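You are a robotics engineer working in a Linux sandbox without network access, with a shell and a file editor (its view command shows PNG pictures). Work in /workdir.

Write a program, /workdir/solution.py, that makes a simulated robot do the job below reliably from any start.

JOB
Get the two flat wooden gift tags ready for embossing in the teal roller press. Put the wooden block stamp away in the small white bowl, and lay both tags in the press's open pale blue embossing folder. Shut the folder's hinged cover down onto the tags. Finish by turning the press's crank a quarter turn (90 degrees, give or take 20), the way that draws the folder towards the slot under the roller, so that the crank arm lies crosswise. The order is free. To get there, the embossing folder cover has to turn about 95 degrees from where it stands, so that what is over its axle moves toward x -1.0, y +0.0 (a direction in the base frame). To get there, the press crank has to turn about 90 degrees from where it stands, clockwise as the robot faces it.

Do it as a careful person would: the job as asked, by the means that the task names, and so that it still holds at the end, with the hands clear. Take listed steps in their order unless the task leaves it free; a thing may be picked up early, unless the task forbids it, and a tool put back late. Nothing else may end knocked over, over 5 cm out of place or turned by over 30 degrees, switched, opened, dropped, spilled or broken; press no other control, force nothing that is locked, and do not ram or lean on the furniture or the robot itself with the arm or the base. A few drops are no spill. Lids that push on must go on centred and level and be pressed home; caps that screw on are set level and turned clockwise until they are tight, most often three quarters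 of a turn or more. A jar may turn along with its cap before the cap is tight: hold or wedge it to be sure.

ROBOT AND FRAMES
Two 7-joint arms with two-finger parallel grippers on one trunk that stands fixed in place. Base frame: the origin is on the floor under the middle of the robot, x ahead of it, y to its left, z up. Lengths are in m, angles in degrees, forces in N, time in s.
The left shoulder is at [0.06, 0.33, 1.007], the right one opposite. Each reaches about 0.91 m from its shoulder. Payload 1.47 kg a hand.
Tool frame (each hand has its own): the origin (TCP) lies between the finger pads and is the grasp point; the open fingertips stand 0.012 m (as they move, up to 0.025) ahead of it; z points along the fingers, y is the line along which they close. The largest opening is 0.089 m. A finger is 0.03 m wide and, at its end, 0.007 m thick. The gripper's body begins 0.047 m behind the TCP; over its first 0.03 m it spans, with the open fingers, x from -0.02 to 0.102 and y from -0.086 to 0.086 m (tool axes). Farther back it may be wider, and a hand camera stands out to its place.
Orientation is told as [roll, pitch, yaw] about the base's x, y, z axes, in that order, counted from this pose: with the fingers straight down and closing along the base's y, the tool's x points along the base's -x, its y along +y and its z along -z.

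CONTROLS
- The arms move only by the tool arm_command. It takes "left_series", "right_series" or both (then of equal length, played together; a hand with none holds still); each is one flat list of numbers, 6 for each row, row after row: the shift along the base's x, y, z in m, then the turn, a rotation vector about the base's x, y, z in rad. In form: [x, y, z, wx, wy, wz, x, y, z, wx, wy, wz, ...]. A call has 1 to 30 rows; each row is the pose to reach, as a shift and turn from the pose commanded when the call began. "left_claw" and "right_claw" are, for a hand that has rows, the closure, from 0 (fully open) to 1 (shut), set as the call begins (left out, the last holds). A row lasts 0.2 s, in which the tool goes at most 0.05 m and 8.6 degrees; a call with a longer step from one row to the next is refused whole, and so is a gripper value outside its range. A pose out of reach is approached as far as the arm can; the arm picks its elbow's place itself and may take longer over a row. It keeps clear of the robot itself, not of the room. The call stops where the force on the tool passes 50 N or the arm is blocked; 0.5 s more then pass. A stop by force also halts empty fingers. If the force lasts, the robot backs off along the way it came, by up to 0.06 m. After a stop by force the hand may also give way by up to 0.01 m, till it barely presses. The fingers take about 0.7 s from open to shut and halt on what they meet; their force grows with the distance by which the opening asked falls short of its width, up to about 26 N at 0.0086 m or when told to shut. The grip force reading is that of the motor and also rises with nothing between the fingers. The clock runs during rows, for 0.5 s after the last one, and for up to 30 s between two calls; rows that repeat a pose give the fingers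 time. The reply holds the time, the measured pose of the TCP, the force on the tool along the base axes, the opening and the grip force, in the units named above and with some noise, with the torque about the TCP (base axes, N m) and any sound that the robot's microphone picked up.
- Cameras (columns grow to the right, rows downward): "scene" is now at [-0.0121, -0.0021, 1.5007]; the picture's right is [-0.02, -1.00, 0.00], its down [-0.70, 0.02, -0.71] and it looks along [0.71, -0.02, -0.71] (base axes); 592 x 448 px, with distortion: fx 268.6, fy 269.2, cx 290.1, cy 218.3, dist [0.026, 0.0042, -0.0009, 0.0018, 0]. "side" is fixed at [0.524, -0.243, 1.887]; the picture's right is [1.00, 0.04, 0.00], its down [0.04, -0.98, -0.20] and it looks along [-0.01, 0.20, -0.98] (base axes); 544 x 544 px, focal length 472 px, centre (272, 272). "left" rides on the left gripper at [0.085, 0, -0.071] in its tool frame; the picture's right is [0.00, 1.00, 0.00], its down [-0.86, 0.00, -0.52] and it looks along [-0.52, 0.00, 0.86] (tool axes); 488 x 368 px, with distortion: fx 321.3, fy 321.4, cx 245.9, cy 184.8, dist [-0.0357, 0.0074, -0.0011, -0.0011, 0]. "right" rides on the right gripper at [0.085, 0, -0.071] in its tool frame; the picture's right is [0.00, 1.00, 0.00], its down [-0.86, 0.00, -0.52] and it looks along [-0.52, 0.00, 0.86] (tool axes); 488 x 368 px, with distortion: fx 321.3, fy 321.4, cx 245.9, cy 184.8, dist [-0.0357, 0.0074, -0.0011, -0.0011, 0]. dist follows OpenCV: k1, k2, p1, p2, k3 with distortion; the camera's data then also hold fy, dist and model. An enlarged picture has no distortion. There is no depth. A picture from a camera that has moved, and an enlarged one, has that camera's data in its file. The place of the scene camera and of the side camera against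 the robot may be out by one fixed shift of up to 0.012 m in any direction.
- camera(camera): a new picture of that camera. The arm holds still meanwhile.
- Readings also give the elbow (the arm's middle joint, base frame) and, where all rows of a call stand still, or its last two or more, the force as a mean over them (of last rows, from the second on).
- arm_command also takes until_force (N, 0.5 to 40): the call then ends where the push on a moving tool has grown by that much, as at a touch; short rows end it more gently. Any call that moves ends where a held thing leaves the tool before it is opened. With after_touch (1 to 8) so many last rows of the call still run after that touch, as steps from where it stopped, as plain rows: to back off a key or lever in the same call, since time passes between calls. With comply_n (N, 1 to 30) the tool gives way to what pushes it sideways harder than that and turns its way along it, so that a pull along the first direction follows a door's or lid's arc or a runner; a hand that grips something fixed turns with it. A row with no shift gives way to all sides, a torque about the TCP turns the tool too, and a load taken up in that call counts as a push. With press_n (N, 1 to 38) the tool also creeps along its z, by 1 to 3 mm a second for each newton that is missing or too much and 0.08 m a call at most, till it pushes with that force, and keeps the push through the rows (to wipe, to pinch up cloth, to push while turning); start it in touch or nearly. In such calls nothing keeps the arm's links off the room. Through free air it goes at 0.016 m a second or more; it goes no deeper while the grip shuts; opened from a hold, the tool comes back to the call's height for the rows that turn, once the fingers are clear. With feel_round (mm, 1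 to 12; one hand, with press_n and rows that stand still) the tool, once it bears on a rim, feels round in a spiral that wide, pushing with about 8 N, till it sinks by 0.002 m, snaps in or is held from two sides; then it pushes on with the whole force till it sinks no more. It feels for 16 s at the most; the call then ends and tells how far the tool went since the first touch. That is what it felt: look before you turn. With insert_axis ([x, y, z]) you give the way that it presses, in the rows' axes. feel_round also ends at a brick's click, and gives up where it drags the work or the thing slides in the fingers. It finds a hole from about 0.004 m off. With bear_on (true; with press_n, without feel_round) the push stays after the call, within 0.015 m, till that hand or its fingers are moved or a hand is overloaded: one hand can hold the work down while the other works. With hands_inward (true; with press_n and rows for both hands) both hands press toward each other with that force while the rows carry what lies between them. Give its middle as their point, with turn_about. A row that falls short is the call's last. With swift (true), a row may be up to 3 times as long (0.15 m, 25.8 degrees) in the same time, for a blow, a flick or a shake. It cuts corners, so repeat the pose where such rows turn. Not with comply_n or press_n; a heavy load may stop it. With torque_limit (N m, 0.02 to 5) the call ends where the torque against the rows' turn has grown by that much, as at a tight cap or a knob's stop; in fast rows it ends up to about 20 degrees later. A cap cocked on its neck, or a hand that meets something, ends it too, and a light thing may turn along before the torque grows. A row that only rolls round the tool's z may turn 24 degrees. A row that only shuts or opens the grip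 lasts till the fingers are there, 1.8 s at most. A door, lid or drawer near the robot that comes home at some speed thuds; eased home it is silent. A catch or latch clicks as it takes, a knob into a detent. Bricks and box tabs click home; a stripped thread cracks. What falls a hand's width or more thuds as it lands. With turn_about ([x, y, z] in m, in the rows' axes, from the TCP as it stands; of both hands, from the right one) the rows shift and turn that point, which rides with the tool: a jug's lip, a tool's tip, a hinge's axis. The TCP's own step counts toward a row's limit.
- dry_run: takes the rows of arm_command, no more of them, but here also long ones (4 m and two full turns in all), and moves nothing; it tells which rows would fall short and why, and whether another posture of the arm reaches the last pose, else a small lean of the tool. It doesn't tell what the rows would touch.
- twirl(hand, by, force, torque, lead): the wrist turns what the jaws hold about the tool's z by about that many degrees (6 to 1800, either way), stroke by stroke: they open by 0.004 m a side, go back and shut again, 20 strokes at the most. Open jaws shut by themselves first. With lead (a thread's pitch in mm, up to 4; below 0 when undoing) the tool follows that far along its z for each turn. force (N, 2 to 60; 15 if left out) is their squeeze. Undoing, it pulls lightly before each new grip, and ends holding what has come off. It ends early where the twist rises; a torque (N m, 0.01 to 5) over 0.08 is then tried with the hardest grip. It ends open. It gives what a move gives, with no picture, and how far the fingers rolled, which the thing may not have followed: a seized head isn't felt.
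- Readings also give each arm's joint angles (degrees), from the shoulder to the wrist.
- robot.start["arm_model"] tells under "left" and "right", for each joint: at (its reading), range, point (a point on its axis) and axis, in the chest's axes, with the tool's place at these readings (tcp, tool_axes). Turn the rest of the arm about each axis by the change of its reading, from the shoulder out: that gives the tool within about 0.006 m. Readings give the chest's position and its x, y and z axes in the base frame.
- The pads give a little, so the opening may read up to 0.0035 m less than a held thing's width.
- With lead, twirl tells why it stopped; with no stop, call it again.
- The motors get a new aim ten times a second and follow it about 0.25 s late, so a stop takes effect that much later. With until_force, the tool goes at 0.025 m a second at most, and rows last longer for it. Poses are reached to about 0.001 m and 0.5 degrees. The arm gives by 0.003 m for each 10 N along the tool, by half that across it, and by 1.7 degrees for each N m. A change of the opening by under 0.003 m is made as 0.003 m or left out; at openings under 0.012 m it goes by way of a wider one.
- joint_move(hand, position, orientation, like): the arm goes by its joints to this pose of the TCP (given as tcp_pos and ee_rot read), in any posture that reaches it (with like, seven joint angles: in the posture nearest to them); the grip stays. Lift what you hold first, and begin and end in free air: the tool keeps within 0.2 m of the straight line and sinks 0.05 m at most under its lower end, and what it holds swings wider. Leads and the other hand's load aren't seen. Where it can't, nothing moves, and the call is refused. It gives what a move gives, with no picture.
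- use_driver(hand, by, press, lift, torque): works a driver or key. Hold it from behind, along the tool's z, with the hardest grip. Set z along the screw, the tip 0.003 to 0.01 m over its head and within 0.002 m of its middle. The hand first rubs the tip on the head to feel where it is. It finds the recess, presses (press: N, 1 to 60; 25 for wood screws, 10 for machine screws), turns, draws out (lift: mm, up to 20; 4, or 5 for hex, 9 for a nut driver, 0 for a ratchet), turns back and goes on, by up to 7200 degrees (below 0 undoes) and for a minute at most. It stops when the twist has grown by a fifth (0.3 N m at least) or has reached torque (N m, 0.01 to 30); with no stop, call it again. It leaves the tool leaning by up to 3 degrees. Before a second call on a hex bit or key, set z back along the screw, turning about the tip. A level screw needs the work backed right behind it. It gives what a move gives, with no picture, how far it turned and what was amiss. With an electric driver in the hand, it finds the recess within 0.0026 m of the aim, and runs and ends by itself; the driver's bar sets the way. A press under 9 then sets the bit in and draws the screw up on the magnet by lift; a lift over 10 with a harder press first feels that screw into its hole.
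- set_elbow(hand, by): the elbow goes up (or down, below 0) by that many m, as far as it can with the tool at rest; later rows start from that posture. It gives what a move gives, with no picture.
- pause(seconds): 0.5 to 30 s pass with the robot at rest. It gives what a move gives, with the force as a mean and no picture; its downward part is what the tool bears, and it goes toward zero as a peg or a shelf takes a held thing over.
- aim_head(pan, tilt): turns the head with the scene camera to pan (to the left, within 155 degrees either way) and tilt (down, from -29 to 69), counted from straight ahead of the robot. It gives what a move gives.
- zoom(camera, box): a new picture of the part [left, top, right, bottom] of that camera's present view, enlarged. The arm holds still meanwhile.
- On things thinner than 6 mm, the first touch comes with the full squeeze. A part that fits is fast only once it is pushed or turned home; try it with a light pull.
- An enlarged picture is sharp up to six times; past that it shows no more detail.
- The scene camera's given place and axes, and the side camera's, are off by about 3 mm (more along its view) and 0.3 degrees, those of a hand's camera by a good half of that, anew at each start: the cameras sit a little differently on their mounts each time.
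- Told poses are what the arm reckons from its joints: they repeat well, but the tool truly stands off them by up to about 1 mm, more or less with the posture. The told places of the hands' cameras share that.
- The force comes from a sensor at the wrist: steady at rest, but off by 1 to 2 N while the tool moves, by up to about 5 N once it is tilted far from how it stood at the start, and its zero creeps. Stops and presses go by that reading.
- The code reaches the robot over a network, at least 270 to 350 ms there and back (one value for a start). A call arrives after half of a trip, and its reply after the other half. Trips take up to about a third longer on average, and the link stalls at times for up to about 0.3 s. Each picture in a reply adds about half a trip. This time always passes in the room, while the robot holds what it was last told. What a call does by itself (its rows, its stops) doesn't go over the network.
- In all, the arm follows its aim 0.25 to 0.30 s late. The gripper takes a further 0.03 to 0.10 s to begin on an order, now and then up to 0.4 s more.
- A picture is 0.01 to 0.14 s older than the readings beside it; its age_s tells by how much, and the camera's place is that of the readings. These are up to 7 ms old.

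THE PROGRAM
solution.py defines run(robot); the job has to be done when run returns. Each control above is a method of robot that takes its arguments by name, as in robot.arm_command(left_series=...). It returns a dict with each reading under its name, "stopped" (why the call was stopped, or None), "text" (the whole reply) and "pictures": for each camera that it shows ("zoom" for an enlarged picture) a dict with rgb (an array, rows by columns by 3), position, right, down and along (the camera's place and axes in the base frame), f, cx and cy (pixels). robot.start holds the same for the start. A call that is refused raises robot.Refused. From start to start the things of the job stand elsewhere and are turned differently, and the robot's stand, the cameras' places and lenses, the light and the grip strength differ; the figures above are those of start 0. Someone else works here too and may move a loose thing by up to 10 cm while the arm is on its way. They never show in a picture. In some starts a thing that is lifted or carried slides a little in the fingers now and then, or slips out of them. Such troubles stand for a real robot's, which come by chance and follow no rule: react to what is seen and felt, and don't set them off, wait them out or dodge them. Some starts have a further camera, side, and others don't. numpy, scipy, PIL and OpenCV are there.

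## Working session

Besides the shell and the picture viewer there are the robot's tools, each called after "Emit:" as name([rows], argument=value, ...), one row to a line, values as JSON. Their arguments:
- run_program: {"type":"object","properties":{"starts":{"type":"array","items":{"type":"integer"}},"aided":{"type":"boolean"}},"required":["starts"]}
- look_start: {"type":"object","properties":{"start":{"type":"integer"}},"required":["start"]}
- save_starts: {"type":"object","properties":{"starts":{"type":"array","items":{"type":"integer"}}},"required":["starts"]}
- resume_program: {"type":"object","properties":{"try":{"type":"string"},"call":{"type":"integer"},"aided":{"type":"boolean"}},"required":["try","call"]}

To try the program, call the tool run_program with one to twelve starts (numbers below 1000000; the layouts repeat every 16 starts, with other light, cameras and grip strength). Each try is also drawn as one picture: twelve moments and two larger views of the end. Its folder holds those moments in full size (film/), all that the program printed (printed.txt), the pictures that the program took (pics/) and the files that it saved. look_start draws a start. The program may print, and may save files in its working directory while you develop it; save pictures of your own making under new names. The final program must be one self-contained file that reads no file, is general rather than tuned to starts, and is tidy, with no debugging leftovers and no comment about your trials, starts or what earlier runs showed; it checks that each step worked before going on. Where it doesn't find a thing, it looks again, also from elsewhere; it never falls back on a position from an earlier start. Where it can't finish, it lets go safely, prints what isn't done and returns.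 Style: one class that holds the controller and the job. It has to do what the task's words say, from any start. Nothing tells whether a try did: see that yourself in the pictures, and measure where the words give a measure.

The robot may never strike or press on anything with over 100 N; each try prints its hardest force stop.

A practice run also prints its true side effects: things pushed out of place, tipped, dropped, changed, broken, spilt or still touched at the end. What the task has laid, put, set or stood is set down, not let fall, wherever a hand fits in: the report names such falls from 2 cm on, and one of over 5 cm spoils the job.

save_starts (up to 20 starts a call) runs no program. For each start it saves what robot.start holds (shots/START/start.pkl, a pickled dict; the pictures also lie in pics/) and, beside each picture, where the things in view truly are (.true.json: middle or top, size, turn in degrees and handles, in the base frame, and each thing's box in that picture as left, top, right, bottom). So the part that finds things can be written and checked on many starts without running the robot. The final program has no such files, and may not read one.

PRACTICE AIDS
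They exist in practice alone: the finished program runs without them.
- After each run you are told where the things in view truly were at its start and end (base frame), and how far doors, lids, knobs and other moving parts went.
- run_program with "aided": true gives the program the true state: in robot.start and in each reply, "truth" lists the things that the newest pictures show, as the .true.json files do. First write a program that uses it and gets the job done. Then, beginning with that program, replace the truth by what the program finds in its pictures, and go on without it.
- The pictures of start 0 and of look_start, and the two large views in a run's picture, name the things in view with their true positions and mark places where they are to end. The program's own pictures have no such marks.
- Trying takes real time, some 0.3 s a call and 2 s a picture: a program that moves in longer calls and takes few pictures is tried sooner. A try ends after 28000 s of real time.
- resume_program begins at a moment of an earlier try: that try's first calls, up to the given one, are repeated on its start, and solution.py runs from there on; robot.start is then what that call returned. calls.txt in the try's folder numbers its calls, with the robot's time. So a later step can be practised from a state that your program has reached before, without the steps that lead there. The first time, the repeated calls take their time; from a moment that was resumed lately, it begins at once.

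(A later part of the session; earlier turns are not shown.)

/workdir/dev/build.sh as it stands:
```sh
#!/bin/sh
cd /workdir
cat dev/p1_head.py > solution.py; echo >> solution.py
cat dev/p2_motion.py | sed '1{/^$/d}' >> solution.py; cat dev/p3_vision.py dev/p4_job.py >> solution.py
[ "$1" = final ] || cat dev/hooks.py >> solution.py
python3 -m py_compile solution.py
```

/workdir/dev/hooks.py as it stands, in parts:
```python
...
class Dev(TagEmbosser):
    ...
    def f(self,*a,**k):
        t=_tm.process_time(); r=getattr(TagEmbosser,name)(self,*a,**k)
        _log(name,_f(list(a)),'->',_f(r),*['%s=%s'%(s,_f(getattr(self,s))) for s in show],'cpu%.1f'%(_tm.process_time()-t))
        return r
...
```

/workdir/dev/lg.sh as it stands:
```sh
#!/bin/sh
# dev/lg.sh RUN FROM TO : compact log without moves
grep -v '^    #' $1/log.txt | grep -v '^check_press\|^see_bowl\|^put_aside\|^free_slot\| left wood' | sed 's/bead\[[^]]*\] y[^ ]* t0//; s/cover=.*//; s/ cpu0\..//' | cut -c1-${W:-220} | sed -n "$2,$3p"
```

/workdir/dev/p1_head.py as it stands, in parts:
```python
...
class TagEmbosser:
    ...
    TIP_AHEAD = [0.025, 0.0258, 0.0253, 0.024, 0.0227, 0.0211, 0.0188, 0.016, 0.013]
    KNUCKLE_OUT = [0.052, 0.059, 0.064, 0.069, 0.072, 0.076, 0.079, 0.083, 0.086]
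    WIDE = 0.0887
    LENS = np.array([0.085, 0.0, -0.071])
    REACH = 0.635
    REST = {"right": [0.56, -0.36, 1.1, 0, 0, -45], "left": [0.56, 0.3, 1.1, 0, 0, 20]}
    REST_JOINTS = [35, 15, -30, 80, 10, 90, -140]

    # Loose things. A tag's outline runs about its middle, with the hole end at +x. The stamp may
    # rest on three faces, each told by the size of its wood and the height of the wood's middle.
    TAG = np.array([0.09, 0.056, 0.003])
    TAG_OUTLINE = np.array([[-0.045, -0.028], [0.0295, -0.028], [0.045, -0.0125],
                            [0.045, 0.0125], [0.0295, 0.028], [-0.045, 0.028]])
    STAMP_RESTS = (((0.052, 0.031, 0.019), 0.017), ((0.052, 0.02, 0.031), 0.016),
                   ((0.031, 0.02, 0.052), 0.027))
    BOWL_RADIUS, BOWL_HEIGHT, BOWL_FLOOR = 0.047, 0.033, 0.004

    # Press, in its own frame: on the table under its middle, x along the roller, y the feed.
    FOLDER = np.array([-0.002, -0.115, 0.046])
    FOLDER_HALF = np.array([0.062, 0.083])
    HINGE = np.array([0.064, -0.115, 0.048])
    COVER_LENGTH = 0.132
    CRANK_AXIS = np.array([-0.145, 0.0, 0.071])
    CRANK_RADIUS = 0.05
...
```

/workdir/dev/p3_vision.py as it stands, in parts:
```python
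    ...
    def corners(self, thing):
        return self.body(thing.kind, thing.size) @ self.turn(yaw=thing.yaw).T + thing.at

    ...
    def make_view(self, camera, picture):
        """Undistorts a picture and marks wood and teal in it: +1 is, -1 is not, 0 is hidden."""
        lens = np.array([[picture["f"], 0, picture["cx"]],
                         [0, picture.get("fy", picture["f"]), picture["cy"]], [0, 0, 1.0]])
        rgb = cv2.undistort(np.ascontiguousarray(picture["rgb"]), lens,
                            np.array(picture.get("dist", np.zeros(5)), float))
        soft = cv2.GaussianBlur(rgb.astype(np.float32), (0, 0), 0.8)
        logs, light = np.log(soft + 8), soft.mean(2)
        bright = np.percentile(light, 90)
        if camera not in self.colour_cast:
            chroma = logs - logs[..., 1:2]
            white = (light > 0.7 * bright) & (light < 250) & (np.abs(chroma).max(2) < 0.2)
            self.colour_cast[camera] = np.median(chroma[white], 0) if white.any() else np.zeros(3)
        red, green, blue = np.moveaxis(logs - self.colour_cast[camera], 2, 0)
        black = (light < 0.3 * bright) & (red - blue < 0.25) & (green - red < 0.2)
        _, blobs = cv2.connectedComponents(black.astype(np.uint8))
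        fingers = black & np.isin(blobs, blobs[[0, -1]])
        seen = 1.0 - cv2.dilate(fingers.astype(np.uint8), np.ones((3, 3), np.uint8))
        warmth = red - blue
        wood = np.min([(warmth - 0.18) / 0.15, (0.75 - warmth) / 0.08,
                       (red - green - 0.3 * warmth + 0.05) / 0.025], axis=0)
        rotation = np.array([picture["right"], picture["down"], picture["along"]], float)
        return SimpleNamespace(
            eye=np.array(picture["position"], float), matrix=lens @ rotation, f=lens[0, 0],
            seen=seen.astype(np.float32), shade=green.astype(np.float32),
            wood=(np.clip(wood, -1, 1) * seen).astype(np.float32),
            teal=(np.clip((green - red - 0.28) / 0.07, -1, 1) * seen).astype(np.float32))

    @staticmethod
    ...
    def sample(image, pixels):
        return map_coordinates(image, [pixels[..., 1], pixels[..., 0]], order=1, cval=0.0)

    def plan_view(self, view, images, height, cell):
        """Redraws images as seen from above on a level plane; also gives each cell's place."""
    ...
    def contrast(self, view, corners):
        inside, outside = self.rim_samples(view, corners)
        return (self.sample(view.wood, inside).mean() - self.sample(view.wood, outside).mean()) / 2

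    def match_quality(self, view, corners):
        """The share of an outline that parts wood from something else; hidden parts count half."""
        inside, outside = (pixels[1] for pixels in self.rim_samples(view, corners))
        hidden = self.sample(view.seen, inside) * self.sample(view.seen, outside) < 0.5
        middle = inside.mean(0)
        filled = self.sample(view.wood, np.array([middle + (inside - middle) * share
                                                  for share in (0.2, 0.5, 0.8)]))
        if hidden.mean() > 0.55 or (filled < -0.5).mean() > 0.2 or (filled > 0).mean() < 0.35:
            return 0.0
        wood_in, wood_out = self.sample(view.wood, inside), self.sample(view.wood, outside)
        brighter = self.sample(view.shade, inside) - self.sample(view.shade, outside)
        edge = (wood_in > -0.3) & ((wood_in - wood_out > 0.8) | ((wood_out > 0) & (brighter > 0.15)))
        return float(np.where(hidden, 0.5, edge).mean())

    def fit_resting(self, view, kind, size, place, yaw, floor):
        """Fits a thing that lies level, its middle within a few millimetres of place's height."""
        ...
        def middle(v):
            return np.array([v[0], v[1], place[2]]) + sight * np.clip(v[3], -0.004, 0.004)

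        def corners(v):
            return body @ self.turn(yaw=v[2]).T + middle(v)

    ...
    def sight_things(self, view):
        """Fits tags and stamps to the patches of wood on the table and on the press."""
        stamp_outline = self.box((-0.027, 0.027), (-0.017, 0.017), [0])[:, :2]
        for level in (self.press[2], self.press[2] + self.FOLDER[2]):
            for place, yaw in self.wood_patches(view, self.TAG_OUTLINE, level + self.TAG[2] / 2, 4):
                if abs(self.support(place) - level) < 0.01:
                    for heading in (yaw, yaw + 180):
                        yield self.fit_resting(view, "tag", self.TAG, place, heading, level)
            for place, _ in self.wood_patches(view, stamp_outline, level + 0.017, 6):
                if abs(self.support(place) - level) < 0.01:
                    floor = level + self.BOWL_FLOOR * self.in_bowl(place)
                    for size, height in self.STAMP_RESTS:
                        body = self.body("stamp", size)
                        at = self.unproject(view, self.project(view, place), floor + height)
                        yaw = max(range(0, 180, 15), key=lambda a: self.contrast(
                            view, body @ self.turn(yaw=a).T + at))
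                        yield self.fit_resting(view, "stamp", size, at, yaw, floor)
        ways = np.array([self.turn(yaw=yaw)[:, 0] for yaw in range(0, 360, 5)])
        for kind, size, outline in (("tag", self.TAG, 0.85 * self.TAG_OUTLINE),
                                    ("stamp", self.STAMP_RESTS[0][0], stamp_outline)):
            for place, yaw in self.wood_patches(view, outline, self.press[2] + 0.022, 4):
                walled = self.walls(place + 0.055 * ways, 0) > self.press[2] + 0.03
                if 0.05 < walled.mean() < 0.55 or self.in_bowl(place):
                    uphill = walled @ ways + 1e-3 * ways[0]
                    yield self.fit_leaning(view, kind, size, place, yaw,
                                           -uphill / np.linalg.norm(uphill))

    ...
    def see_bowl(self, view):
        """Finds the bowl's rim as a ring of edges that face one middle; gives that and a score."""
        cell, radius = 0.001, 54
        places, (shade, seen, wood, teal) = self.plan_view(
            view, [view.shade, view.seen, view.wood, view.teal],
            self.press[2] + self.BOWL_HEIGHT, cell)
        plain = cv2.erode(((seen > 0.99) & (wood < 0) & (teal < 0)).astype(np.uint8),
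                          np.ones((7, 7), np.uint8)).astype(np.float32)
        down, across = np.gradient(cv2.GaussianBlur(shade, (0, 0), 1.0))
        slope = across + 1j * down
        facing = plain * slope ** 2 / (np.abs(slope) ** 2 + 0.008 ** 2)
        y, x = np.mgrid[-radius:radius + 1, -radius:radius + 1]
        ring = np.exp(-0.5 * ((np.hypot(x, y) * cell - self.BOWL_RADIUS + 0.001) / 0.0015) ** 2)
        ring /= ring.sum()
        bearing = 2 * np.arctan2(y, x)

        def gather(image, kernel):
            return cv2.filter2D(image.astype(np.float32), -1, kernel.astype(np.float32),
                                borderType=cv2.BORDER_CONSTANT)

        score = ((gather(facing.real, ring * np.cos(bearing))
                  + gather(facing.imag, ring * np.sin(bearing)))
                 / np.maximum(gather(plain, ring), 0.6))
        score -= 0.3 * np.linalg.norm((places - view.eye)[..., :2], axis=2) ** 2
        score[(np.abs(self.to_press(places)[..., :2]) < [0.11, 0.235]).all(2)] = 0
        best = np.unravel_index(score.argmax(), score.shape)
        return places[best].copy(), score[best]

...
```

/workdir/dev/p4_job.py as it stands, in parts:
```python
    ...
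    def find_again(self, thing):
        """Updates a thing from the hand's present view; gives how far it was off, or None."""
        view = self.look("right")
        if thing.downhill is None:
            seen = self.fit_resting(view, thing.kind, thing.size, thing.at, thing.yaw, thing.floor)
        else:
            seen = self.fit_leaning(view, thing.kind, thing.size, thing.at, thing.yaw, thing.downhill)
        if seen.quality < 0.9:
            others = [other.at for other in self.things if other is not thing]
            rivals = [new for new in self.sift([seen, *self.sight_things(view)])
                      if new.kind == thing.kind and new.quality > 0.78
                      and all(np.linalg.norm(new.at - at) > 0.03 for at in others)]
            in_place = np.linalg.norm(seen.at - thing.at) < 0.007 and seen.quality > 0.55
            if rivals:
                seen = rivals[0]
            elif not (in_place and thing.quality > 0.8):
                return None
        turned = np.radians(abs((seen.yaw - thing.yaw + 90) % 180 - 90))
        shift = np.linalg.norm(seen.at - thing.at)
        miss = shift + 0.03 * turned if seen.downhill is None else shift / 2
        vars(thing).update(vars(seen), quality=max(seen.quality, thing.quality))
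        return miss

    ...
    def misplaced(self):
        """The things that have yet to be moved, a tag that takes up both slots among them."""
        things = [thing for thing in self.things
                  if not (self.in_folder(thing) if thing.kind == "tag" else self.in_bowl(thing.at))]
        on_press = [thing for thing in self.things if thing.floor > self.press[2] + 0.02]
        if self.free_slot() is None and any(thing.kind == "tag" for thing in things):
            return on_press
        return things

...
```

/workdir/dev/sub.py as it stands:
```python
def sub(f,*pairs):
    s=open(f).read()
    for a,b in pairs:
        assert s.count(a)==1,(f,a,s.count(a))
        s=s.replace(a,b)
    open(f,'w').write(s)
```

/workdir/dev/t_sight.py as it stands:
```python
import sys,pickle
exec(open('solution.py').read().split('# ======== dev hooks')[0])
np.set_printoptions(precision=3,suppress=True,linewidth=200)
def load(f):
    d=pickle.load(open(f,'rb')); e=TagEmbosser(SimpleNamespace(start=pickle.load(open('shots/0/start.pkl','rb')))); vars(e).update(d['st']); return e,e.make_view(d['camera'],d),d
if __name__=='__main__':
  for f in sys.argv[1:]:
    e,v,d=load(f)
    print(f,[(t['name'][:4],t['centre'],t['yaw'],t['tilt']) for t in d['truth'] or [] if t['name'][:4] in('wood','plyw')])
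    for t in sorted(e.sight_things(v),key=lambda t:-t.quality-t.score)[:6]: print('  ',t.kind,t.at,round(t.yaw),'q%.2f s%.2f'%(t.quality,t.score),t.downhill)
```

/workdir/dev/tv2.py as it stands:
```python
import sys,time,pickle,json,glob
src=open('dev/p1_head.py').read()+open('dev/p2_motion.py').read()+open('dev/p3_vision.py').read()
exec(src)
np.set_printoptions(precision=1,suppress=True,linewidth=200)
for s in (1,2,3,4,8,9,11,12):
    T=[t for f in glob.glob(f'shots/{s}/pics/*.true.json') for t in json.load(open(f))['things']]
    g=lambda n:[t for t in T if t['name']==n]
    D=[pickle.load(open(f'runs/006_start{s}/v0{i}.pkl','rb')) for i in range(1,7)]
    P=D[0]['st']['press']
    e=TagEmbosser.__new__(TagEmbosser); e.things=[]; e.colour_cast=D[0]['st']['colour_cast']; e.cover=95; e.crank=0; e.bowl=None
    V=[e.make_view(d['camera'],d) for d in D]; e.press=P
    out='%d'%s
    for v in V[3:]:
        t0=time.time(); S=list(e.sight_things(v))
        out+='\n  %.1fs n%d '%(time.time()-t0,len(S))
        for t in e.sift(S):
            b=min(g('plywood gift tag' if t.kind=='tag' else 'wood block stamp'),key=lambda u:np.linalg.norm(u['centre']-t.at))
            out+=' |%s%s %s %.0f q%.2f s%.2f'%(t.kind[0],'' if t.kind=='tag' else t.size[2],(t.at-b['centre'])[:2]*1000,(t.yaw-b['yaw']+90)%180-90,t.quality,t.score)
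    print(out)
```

View /workdir/pics/v.png

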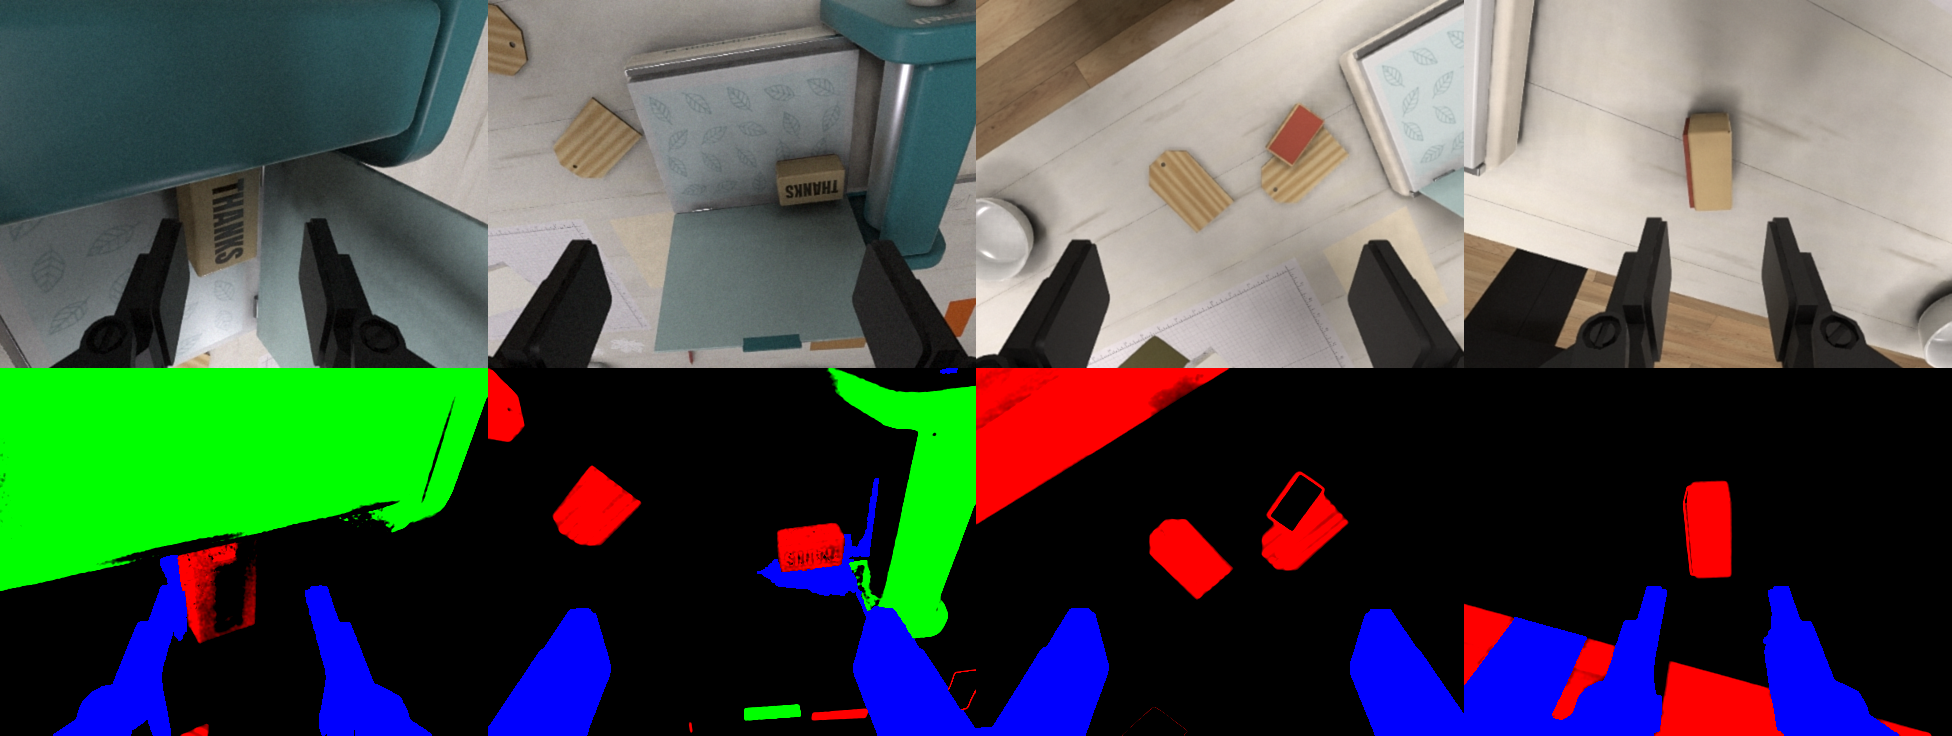

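```bash
cd /workdir && dev/build.sh && cat > dev/px.py <<'E'
import sys
sys.argv=sys.argv[:1]
exec(open('dev/t_sight.py').read().split("if __name__")[0])
def show(f,pts):
    e,v,d=load(f)
    soft=cv2.GaussianBlur(d['rgb'].astype(np.float32),(0,0),1.5)
    L=np.log(soft+8)-e.colour_cast[d['camera']]
    b=np.percentile(soft.mean(2),90)
    for n,(x,y) in pts.items():
        r,g,bl=L[y,x]; print(f[5:],n,soft[y,x].round(),'light/bright %.2f warmth %.2f r-g %.3f hue %.3f'%(soft[y,x].mean()/b,r-bl,r-g,r-g-.3*(r-bl)+.05))
show('runs/015_start14/v08.pkl',dict(top=(250,220),top2=(210,200),side=(195,230),letter=(230,215),end=(225,265),shadow=(172,200),finger=(160,270),folder=(120,250),cover=(350,220)))
show('runs/015_start14/v09.pkl',dict(top=(300,182),side=(320,168),shadow=(320,212),shadow2=(370,180),finger=(90,290),finger2=(400,290),cover=(280,280)))
show('runs/015_start15/v08.pkl',dict(sole=(320,135),tag=(215,190),olive=(160,358)))
show('runs/015_start15/v80.pkl',dict(sole=(222,160),wood=(250,170)))
show('runs/015_start14/v09.pkl',dict(orange=(478,315),strip=(350,346)))
E
python3 dev/px.py; cat dev/chroma2.py
```

```text
015_start14/v08.pkl top [90. 81. 65.] light/bright 0.55 warmth 0.24 r-g 0.058 hue 0.036
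015_start14/v08.pkl top2 [76. 68. 52.] light/bright 0.45 warmth 0.28 r-g 0.066 hue 0.033
015_start14/v08.pkl side [68. 59. 44.] light/bright 0.39 warmth 0.33 r-g 0.094 hue 0.046
015_start14/v08.pkl letter [51. 51. 46.] light/bright 0.34 warmth 0.04 r-g -0.028 hue 0.011
015_start14/v08.pkl end [126. 115.  98.] light/bright 0.78 warmth 0.18 r-g 0.053 hue 0.048
015_start14/v08.pkl shadow [27. 27. 24.] light/bright 0.18 warmth 0.02 r-g -0.036 hue 0.007
015_start14/v08.pkl finger [13. 13. 12.] light/bright 0.09 warmth -0.01 r-g -0.016 hue 0.037
015_start14/v08.pkl folder [83. 89. 90.] light/bright 0.61 warmth -0.13 r-g -0.095 hue -0.006
015_start14/v08.pkl cover [62. 70. 68.] light/bright 0.46 warmth -0.13 r-g -0.135 hue -0.046
015_start14/v09.pkl top [97. 84. 63.] light/bright 0.47 warmth 0.34 r-g 0.097 hue 0.044
015_start14/v09.pkl side [82. 71. 53.] light/bright 0.40 warmth 0.33 r-g 0.098 hue 0.050
015_start14/v09.pkl shadow [28. 30. 27.] light/bright 0.16 warmth -0.01 r-g -0.065 hue -0.012
015_start14/v09.pkl shadow2 [53. 49. 47.] light/bright 0.29 warmth 0.05 r-g 0.030 hue 0.064
015_start14/v09.pkl finger [23. 22. 22.] light/bright 0.13 warmth -0.04 r-g -0.020 hue 0.043
015_start14/v09.pkl finger2 [36. 34. 34.] light/bright 0.20 warmth -0.02 r-g -0.000 hue 0.055
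015_start14/v09.pkl cover [ 90. 101. 101.] light/bright 0.57 warmth -0.16 r-g -0.144 hue -0.046
015_start15/v08.pkl sole [159.  76.  60.] light/bright 0.47 warmth 0.81 r-g 0.648 hue 0.456
015_start15/v08.pkl tag [158. 125.  84.] light/bright 0.59 warmth 0.50 r-g 0.181 hue 0.082
015_start15/v08.pkl olive [89. 82. 52.] light/bright 0.36 warmth 0.39 r-g 0.042 hue -0.026
015_start15/v80.pkl sole [138.  87.  76.] light/bright 0.47 warmth 0.47 r-g 0.384 hue 0.294
015_start15/v80.pkl wood [188. 160. 118.] light/bright 0.73 warmth 0.36 r-g 0.115 hue 0.057
015_start14/v09.pkl orange [143.  69.  29.] light/bright 0.47 warmth 1.35 r-g 0.636 hue 0.282
015_start14/v09.pkl strip [126.  97.  68.] light/bright 0.56 warmth 0.51 r-g 0.210 hue 0.107
import sys,pickle,glob
src=open('dev/p1_head.py').read()+open('dev/p3_vision.py').read().replace("eye=np.array(picture","rb=red-blue,rg=red-green,eye=np.array(picture")
exec(src)
np.set_printoptions(precision=2,suppress=True,linewidth=200)
def stats(e,v,c,yaw,hx,hy,z):
    P=e.box(np.linspace(-hx,hx,15),np.linspace(-hy,hy,15),[0])@e.turn(yaw=yaw).T+[c[0],c[1],z]
    px=e.project(v,P); ok=e.sample(v.seen,px)>.99
    if ok.mean()<.95: return None
    return np.c_[e.sample(v.rb,px)[ok],e.sample(v.rg,px)[ok]]
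for run in sorted(glob.glob('runs/008*'))+['runs/007_start3','runs/011_start12']:
  A={}
  for f in sorted(glob.glob(run+'/v*.pkl'))[:40]:
    d=pickle.load(open(f,'rb'))
    if d['camera']!='right' or d['st']['held'] is not None: continue
    e=TagEmbosser(); e.colour_cast=d['st']['colour_cast']; v=e.make_view(d['camera'],d); P=d['st']['press']
    for t in d['truth']:
        if t['name'][:4] in('wood','plyw'):
            r=stats(e,v,t['centre'],t['yaw'],t['size'][0]*.4,t['size'][1]*.4,t['foot_top_z'][1])
            if r is not None and np.median(r[:,0])>.25: A.setdefault(t['name'][:4],[]).append(r)
    r=stats(e,v,P[:2]+[.137,-.57],0,.006,.012,.762)
    if r is not None and np.median(r[:,0])>.25: A.setdefault('olive',[]).append(r)
  print(run[5:],*[f"{k} rb{np.percentile(np.vstack(a)[:,0],[5,50,95])} rg{np.percentile(np.vstack(a)[:,1],[2,10,50,95])}" for k,a in sorted(A.items())])
```

```bash
cd /workdir && python3 dev/tv2.py > /tmp/tv_before.txt; cat dev/sub.py; python3 - <<'E'
import sys; sys.path.insert(0,'dev')
from sub import sub
sub('dev/p3_vision.py',
("""        seen = 1.0 - cv2.dilate(fingers.astype(np.uint8), np.ones((3, 3), np.uint8))
        warmth = red - blue
        wood = np.min([(warmth - 0.18) / 0.15, (0.75 - warmth) / 0.08,
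""","""        clear = 1.0 - cv2.dilate(fingers.astype(np.uint8), np.ones((3, 3), np.uint8))
        teal = np.clip((green - red - 0.28) / 0.07, -1, 1) * clear
        seen = clear * (teal < 0)
        warmth = red - blue
        wood = np.min([(warmth - 0.18) / 0.15, (0.48 - green + blue) / 0.05,
"""),
("""            wood=(np.clip(wood, -1, 1) * seen).astype(np.float32),
            teal=(np.clip((green - red - 0.28) / 0.07, -1, 1) * seen).astype(np.float32))
""","""            wood=(np.clip(wood, -1, 1) * seen).astype(np.float32), teal=teal.astype(np.float32))
"""),
("""        hidden = self.sample(view.seen, inside) * self.sample(view.seen, outside) < 0.5
""","""        hidden = self.sample(view.seen, inside) < 0.5
"""),
("""        places, (shade, seen, wood, teal) = self.plan_view(
            view, [view.shade, view.seen, view.wood, view.teal],
            self.press[2] + self.BOWL_HEIGHT, cell)
        plain = cv2.erode(((seen > 0.99) & (wood < 0) & (teal < 0)).astype(np.uint8),
""","""        places, (shade, seen, wood) = self.plan_view(
            view, [view.shade, view.seen, view.wood], self.press[2] + self.BOWL_HEIGHT, cell)
        plain = cv2.erode(((seen > 0.99) & (wood < 0)).astype(np.uint8),
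"""))
sub('dev/p1_head.py',
("""    STAMP_RESTS = (((0.052, 0.031, 0.019), 0.017), ((0.052, 0.02, 0.031), 0.016),
                   ((0.031, 0.02, 0.052), 0.027))
""","""    STAMP_RESTS = (((0.052, 0.031, 0.019), 0.017), ((0.052, 0.025, 0.031), 0.016),
                   ((0.031, 0.025, 0.052), 0.027))
"""))
E
dev/build.sh; python3 dev/tv2.py > /tmp/tv_after.txt; diff /tmp/tv_before.txt /tmp/tv_after.txt | grep -c '^>' ; paste -d'\n' <(sed 's/^ *[0-9.]*s n[0-9]* //' /tmp/tv_before.txt) <(sed 's/^ *[0-9.]*s n[0-9]* //' /tmp/tv_after.txt) | uniq | cut -c1-150 | head -60
python3 dev/t_sight.py runs/015_start14/v0[789].pkl runs/015_start14/v19.pkl runs/015_start15/v{08,69,80,82}.pkl | cut -c1-200
```

```text
def sub(f,*pairs):
    s=open(f).read()
    for a,b in pairs:
        assert s.count(a)==1,(f,a,s.count(a))
        s=s.replace(a,b)
    open(f,'w').write(s)
9
1
 |t [-0.2  0.2] -0 q1.00 s0.81 |t [0.4 0.1] 0 q1.00 s0.74
 |s0.019 [-1.6 -0.1] -0 q1.00 s0.87 |t [ 0.7 -1.2] 0 q1.00 s0.74
 |s0.031 [-0.3 -0.1] -0 q1.00 s0.88 |t [ 0.7 -1.2] 0 q1.00 s0.74
 |s0.019 [ -86.6 -355.4] -7 q0.70 s0.43
 |s0.019 [ -86.6 -355.4] -7 q0.72 s0.43
2
 |t [-1.3 -1.8] 0 q1.00 s0.79 |t [-1.2 -2.1] -0 q1.00 s0.74
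 |s0.019 [-2.5 -2.4] -0 q1.00 s0.86 |t [-0.7 -3.1] 0 q0.98 s0.79 |t [-0.2 -3.8] -0 q0.92 s0.62
 |s0.031 [-1.7 -2.3] -0 q1.00 s0.86 |t [-0.7 -3.1] 0 q0.99 s0.79 |t [-0.2 -3.8] -0 q0.92 s0.62
 |t [-0.7 -1.7] -0 q1.00 s0.77 |t [-0.4 -1.7] -1 q0.75 s0.47
 |t [-0.7 -1.7] -0 q1.00 s0.77 |t [-0.4 -1.7] -1 q0.81 s0.47
3
 |t [ 0.3 -0.3] 0 q1.00 s0.75 |t [ 0.6 -0.5] 0 q1.00 s0.71
 |s0.019 [-4.6  0.6] -0 q0.99 s0.79 |t [-0.7 -0.9] -0 q1.00 s0.74 |t [-0.3 -0.3] 0 q0.73 s0.37
 |s0.031 [-1.3  0.5] -0 q1.00 s0.80 |t [-0.7 -0.9] -0 q1.00 s0.74 |t [-0.3 -0.3] 0 q0.74 s0.37

4
 |t [-0.3 -1.1] -0 q1.00 s0.73
 |s0.019 [-2.  -0.3] 0 q1.00 s0.87 |t [ 0.7 -0.7] -0 q1.00 s0.76

8
 |t [-3.1 -2.3] -0 q1.00 s0.72 |t [-2.9 -2.4] 1 q0.91 s0.66
 |t [-3.1 -2.3] -0 q1.00 s0.72 |t [-2.9 -2.4] 1 q0.94 s0.66
 |s0.019 [-4.1 -2.6] -0 q1.00 s0.87 |t [-2.1 -4. ] -0 q0.77 s0.41

9
 |t [-1.1  1.6] -0 q1.00 s0.80 |t [-1.   2.4] 1 q1.00 s0.74
 |s0.019 [-3.9  1.1] 0 q1.00 s0.86 |t [6.4 8. ] 0 q0.71 s0.50
 |s0.031 [-3.5  1. ] -0 q1.00 s0.88 |t [6.4 8. ] 0 q0.72 s0.50

11
 |t [1.4 0. ] 0 q0.99 s0.78 |t [0.9 0.2] 0 q1.00 s0.74
 |s0.019 [-0.4  1. ] -0 q1.00 s0.85 |t [2.1 1.2] 0 q1.00 s0.71 |t [1.4 1.9] 1 q0.78 s0.43

12
 |t [ 0.1 -1.1] 0 q1.00 s0.74 |t [-0.1 -1.6] -0 q1.00 s0.69
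 |s0.019 [-0.6 -0.9] -1 q1.00 s0.84 |t [ 0.4 -1.8] -1 q1.00 s0.71

runs/015_start14/v07.pkl [('wood', [0.642, 0.131, 0.819], -90.0, 0), ('plyw', [0.613, -0.073, 0.761], -55.0, 0), ('plyw', [0.498, -0.132, 0.761], 71.0, 0)]
   stamp [0.64  0.133 0.824] 91 q0.94 s0.68 None
   tag [1.019 0.178 0.763] -3 q0.72 s0.40 None
   stamp [0.977 0.182 0.778] 88 q0.67 s0.41 None
   stamp [0.638 0.132 0.823] 90 q0.55 s0.49 None
   stamp [0.983 0.184 0.777] 92 q0.69 s0.33 None
   tag [1.003 0.195 0.763] 86 q0.69 s0.33 None
runs/015_start14/v08.pkl [('wood', [0.642, 0.131, 0.819], -90.0, 0), ('plyw', [0.613, -0.073, 0.761], -55.0, 0), ('plyw', [0.498, -0.132, 0.761], 71.0, 0)]
runs/015_start14/v09.pkl [('wood', [0.642, 0.131, 0.819], -90.0, 0), ('plyw', [0.613, -0.073, 0.761], -55.0, 0), ('plyw', [0.498, -0.132, 0.761], 71.0, 0)]
   tag [ 0.612 -0.075  0.763] 306 q1.00 s0.76 None
   tag [ 0.612 -0.075  0.763] 306 q1.00 s0.76 None
   stamp [0.638 0.129 0.824] 90 q0.89 s0.62 None
   stamp [0.64  0.129 0.823] 90 q0.74 s0.55 None
   tag [ 0.611 -0.075  0.763] 126 q0.72 s0.54 None
   tag [ 0.611 -0.075  0.763] 126 q0.71 s0.54 None
runs/015_start14/v19.pkl [('wood', [0.642, 0.131, 0.819], -90.0, 0), ('plyw', [0.613, -0.073, 0.761], -55.0, 0), ('plyw', [0.498, -0.132, 0.761], 71.0, 0)]
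runs/015_start15/v08.pkl [('wood', [0.578, -0.124, 0.776], 117.0, 173), ('plyw', [0.614, -0.131, 0.761], -74.0, 0), ('plyw', [0.577, -0.249, 0.761], -167.0, 0)]
   tag [ 0.577 -0.247  0.761] 194 q1.00 s0.81 None
   tag [ 0.578 -0.247  0.761] 14 q0.71 s0.58 None
   tag [ 0.614 -0.129  0.761] 287 q0.74 s0.55 None
   stamp [ 0.599 -0.236  0.777] 104 q0.69 s0.50 None
   stamp [ 0.612 -0.113  0.777] 106 q0.71 s0.37 None
   stamp [ 0.577 -0.121  0.777] 118 q0.58 s0.47 None
runs/015_start15/v69.pkl [('wood', [0.569, -0.087, 0.775], 48.0, 173), ('plyw', [0.614, -0.131, 0.761], -74.0, 0), ('plyw', [0.604, 0.056, 0.807], -1.0, 0)]
   tag [ 0.615 -0.129  0.761] 287 q0.85 s0.70 None
   tag [ 0.615 -0.129  0.761] 286 q0.85 s0.70 None
   stamp [ 0.57  -0.083  0.777] 48 q0.85 s0.66 None
   tag [ 0.615 -0.129  0.761] 106 q0.72 s0.54 None
   tag [ 0.615 -0.129  0.761] 106 q0.72 s0.54 None
   stamp [ 0.57  -0.084  0.777] 49 q0.70 s0.50 [ 0.226 -0.974  0.   ]
runs/015_start15/v80.pkl [('wood', [0.581, -0.172, 0.776], 25.0, 90), ('plyw', [0.604, -0.012, 0.807], 0.0, 0), ('plyw', [0.604, 0.056, 0.807], -1.0, 0)]
   stamp [ 0.584 -0.172  0.776] 25 q0.96 s0.75 None
   stamp [ 0.584 -0.172  0.776] 25 q0.96 s0.75 None
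   stamp [ 0.592 -0.169  0.787] 25 q0.83 s0.67 None
   stamp [ 0.586 -0.172  0.787] 25 q0.83 s0.63 None
   stamp [ 0.576 -0.177  0.777] 27 q0.72 s0.56 None
   stamp [ 0.584 -0.173  0.777] 27 q0.58 s0.52 None
runs/015_start15/v82.pkl [('wood', [0.581, -0.172, 0.776], 25.0, 90), ('plyw', [0.604, -0.012, 0.807], 0.0, 0), ('plyw', [0.604, 0.056, 0.807], -1.0, 0)]
   stamp [ 0.584 -0.172  0.776] 26 q0.96 s0.80 None
   stamp [ 0.574 -0.177  0.777] 25 q0.81 s0.57 None
   stamp [ 0.591 -0.167  0.787] 23 q0.75 s0.60 None
   stamp [ 0.592 -0.169  0.787] 28 q0.75 s0.60 None
   stamp [ 0.583 -0.173  0.777] 27 q0.65 s0.52 None
   stamp [ 0.593 -0.168  0.776] 26 q0.54 s0.46 None
```

```bash
cd /workdir && python3 - <<'E'
import sys; sys.path.insert(0,'dev')
from sub import sub
sub('dev/p3_vision.py',
("""                    for size, height in self.STAMP_RESTS:
""","""                    for size, height, doubt in self.STAMP_RESTS:
"""),
("""                        yield self.fit_resting(view, "stamp", size, at, yaw, floor)
""","""                        stamp = self.fit_resting(view, "stamp", size, at, yaw, floor)
                        stamp.score -= doubt
                        yield stamp
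"""))
sub('dev/p1_head.py',
("""    STAMP_RESTS = (((0.052, 0.031, 0.019), 0.017), ((0.052, 0.025, 0.031), 0.016),
                   ((0.031, 0.025, 0.052), 0.027))
""","""    STAMP_RESTS = (((0.052, 0.031, 0.019), 0.017, 0.0), ((0.052, 0.025, 0.031), 0.016, 0.15),
                   ((0.031, 0.025, 0.052), 0.027, 0.15))
"""),
("""    # Loose things. A tag's outline runs about its middle, with the hole end at +x. The stamp may
    # rest on three faces, each told by the size of its wood and the height of the wood's middle.
""","""    # Loose things. A tag's outline runs about its middle, with the hole end at +x. The stamp may
    # rest on three faces: its size as seen, the height of its middle and the doubt against that.
"""))
E
dev/build.sh; cat > dev/t_again.py <<'E'
import sys
fs=sys.argv[1:]; sys.argv=sys.argv[:1]
exec(open('dev/t_sight.py').read().split("if __name__")[0])
for f in fs:
    e,v,d=load(f); t=[t for t in e.things if t.kind=='stamp'][0]
    s=e.fit_resting(v,t.kind,t.size,t.at,t.yaw,t.floor)
    print(f,t.at,t.yaw,'contrast %.2f'%e.contrast(v,e.corners(t)),'->',s.at,s.yaw,'q%.2f s%.2f'%(s.quality,s.score))
E
python3 dev/t_again.py runs/015_start14/v{07,08,19}.pkl;  python3 dev/tv2.py | grep -o '|s[^|]*'; dev/lg.sh runs/015_start14 8 24
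```

```text
runs/015_start14/v07.pkl [0.641 0.133 0.824] 90.10716285624032 contrast 0.62 -> [0.64  0.133 0.824] 90.98481233722657 q0.94 s0.68
runs/015_start14/v08.pkl [0.64  0.134 0.824] 91.00420273222456 contrast 0.30 -> [0.641 0.131 0.824] 91.23294229965707 q0.00 s0.37
runs/015_start14/v19.pkl [0.64  0.134 0.824] 90.31972860964694 contrast 0.31 -> [0.641 0.131 0.824] 91.41649730596127 q0.80 s0.36
|s0.019 [-1.6 -0.1] -0 q1.00 s0.87 
|s0.019 [ -86.6 -355.4] -7 q0.72 s0.43
|s0.019 [-2.5 -2.4] -0 q1.00 s0.86 
|s0.019 [-4.6  0.6] -0 q0.99 s0.79 
|s0.019 [-2.  -0.3] 0 q1.00 s0.87 
|s0.019 [-4.1 -2.6] -0 q1.00 s0.87 
|s0.019 [-3.9  1.1] 0 q1.00 s0.86 
|s0.019 [-0.4  1. ] -0 q1.00 s0.85 
|s0.019 [-0.6 -0.9] -1 q1.00 s0.84 
  #14 pic 6 right wood[0.642, 0.131, 0.819] y-90.0 t0  plyw[0.613, -0.073, 0.761] y-55.0 t0 plyw[0.498, -0.132, 0.761] y71.0 t0 
find_again [<stamp [0.641  0.1326 0.8241] y90 q1.00 h0.019>] -> 0.0632
  #17 pic 7 right wood[0.642, 0.131, 0.819] y-90.0 t0  plyw[0.613, -0.073, 0.761] y-55.0 t0 plyw[0.498, -0.132, 0.761] y71.0 t0 
find_again [<stamp [0.6399 0.1341 0.8241] y91 q1.00 h0.019>] -> 0.0023
  #19 pic 8 right wood[0.642, 0.131, 0.819] y-90.0 t0  plyw[0.613, -0.073, 0.761] y-55.0 t0 plyw[0.498, -0.132, 0.761] y71.0 t0 
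find_again [<stamp [0.6399 0.1341 0.8241] y91 q1.00 h0.019>] -> None
approach [<stamp [0.6399 0.1341 0.8241] y91 q1.00 h0.019>] -> None cpu1.5
pick_up [<stamp [0.6399 0.1341 0.8241] y91 q1.00 h0.019>] -> False held=None cpu1.5
  #22 pic 9 right wood[0.642, 0.131, 0.819] y-90.0 t0  plyw[0.613, -0.073, 0.761] y-55.0 t0 plyw[0.498, -0.132, 0.761] y71.0 t0 
  #24 pic 10 right wood[0.642, 0.131, 0.819] y-90.0 t0  plyw[0.613, -0.073, 0.761] y-55.0 t0 plyw[0.498, -0.132, 0.761] y71.0 t0 
  #26 pic 11 right wood[0.642, 0.131, 0.819] y-90.0 t0  plyw[0.613, -0.073, 0.761] y-55.0 t0 plyw[0.498, -0.132, 0.761] y71.0 t0 
  #28 pic 12 right wood[0.642, 0.131, 0.819] y-90.0 t0  plyw[0.613, -0.073, 0.761] y-55.0 t0 plyw[0.498, -0.132, 0.761] y71.0 t0 
  #30 pic 13 right wood[0.642, 0.131, 0.819] y-90.0 t0  plyw[0.613, -0.073, 0.761] y-55.0 t0 plyw[0.498, -0.132, 0.761] y71.0 t0 
  #32 pic 14 right wood[0.642, 0.131, 0.819] y-90.0 t0  plyw[0.613, -0.073, 0.761] y-55.0 t0 plyw[0.498, -0.132, 0.761] y71.0 t0 
  #34 pic 15 right wood[0.642, 0.131, 0.819] y-90.0 t0  plyw[0.613, -0.073, 0.761] y-55.0 t0 plyw[0.498, -0.132, 0.761] y71.0 t0 
  #36 pic 16 right wood[0.642, 0.131, 0.819] y-90.0 t0  plyw[0.613, -0.073, 0.761] y-55.0 t0 plyw[0.498, -0.132, 0.761] y71.0 t0 
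  #38 pic 17 right wood[0.642, 0.131, 0.819] y-90.0 t0  plyw[0.613, -0.073, 0.761] y-55.0 t0 plyw[0.498, -0.132, 0.761] y71.0 t0 
```

```bash
cd /workdir && python3 - <<'E'
import sys; sys.path.insert(0,'dev')
from sub import sub
sub('dev/p4_job.py',
("""< 0.007 and seen.quality > 0.55
""","""< 0.007 and seen.score > 0.22
"""),
("""            return on_press
""","""            return [thing for thing in on_press if thing.kind == "stamp"] or on_press
"""))
E
dev/build.sh
```

```text
(no output)
```

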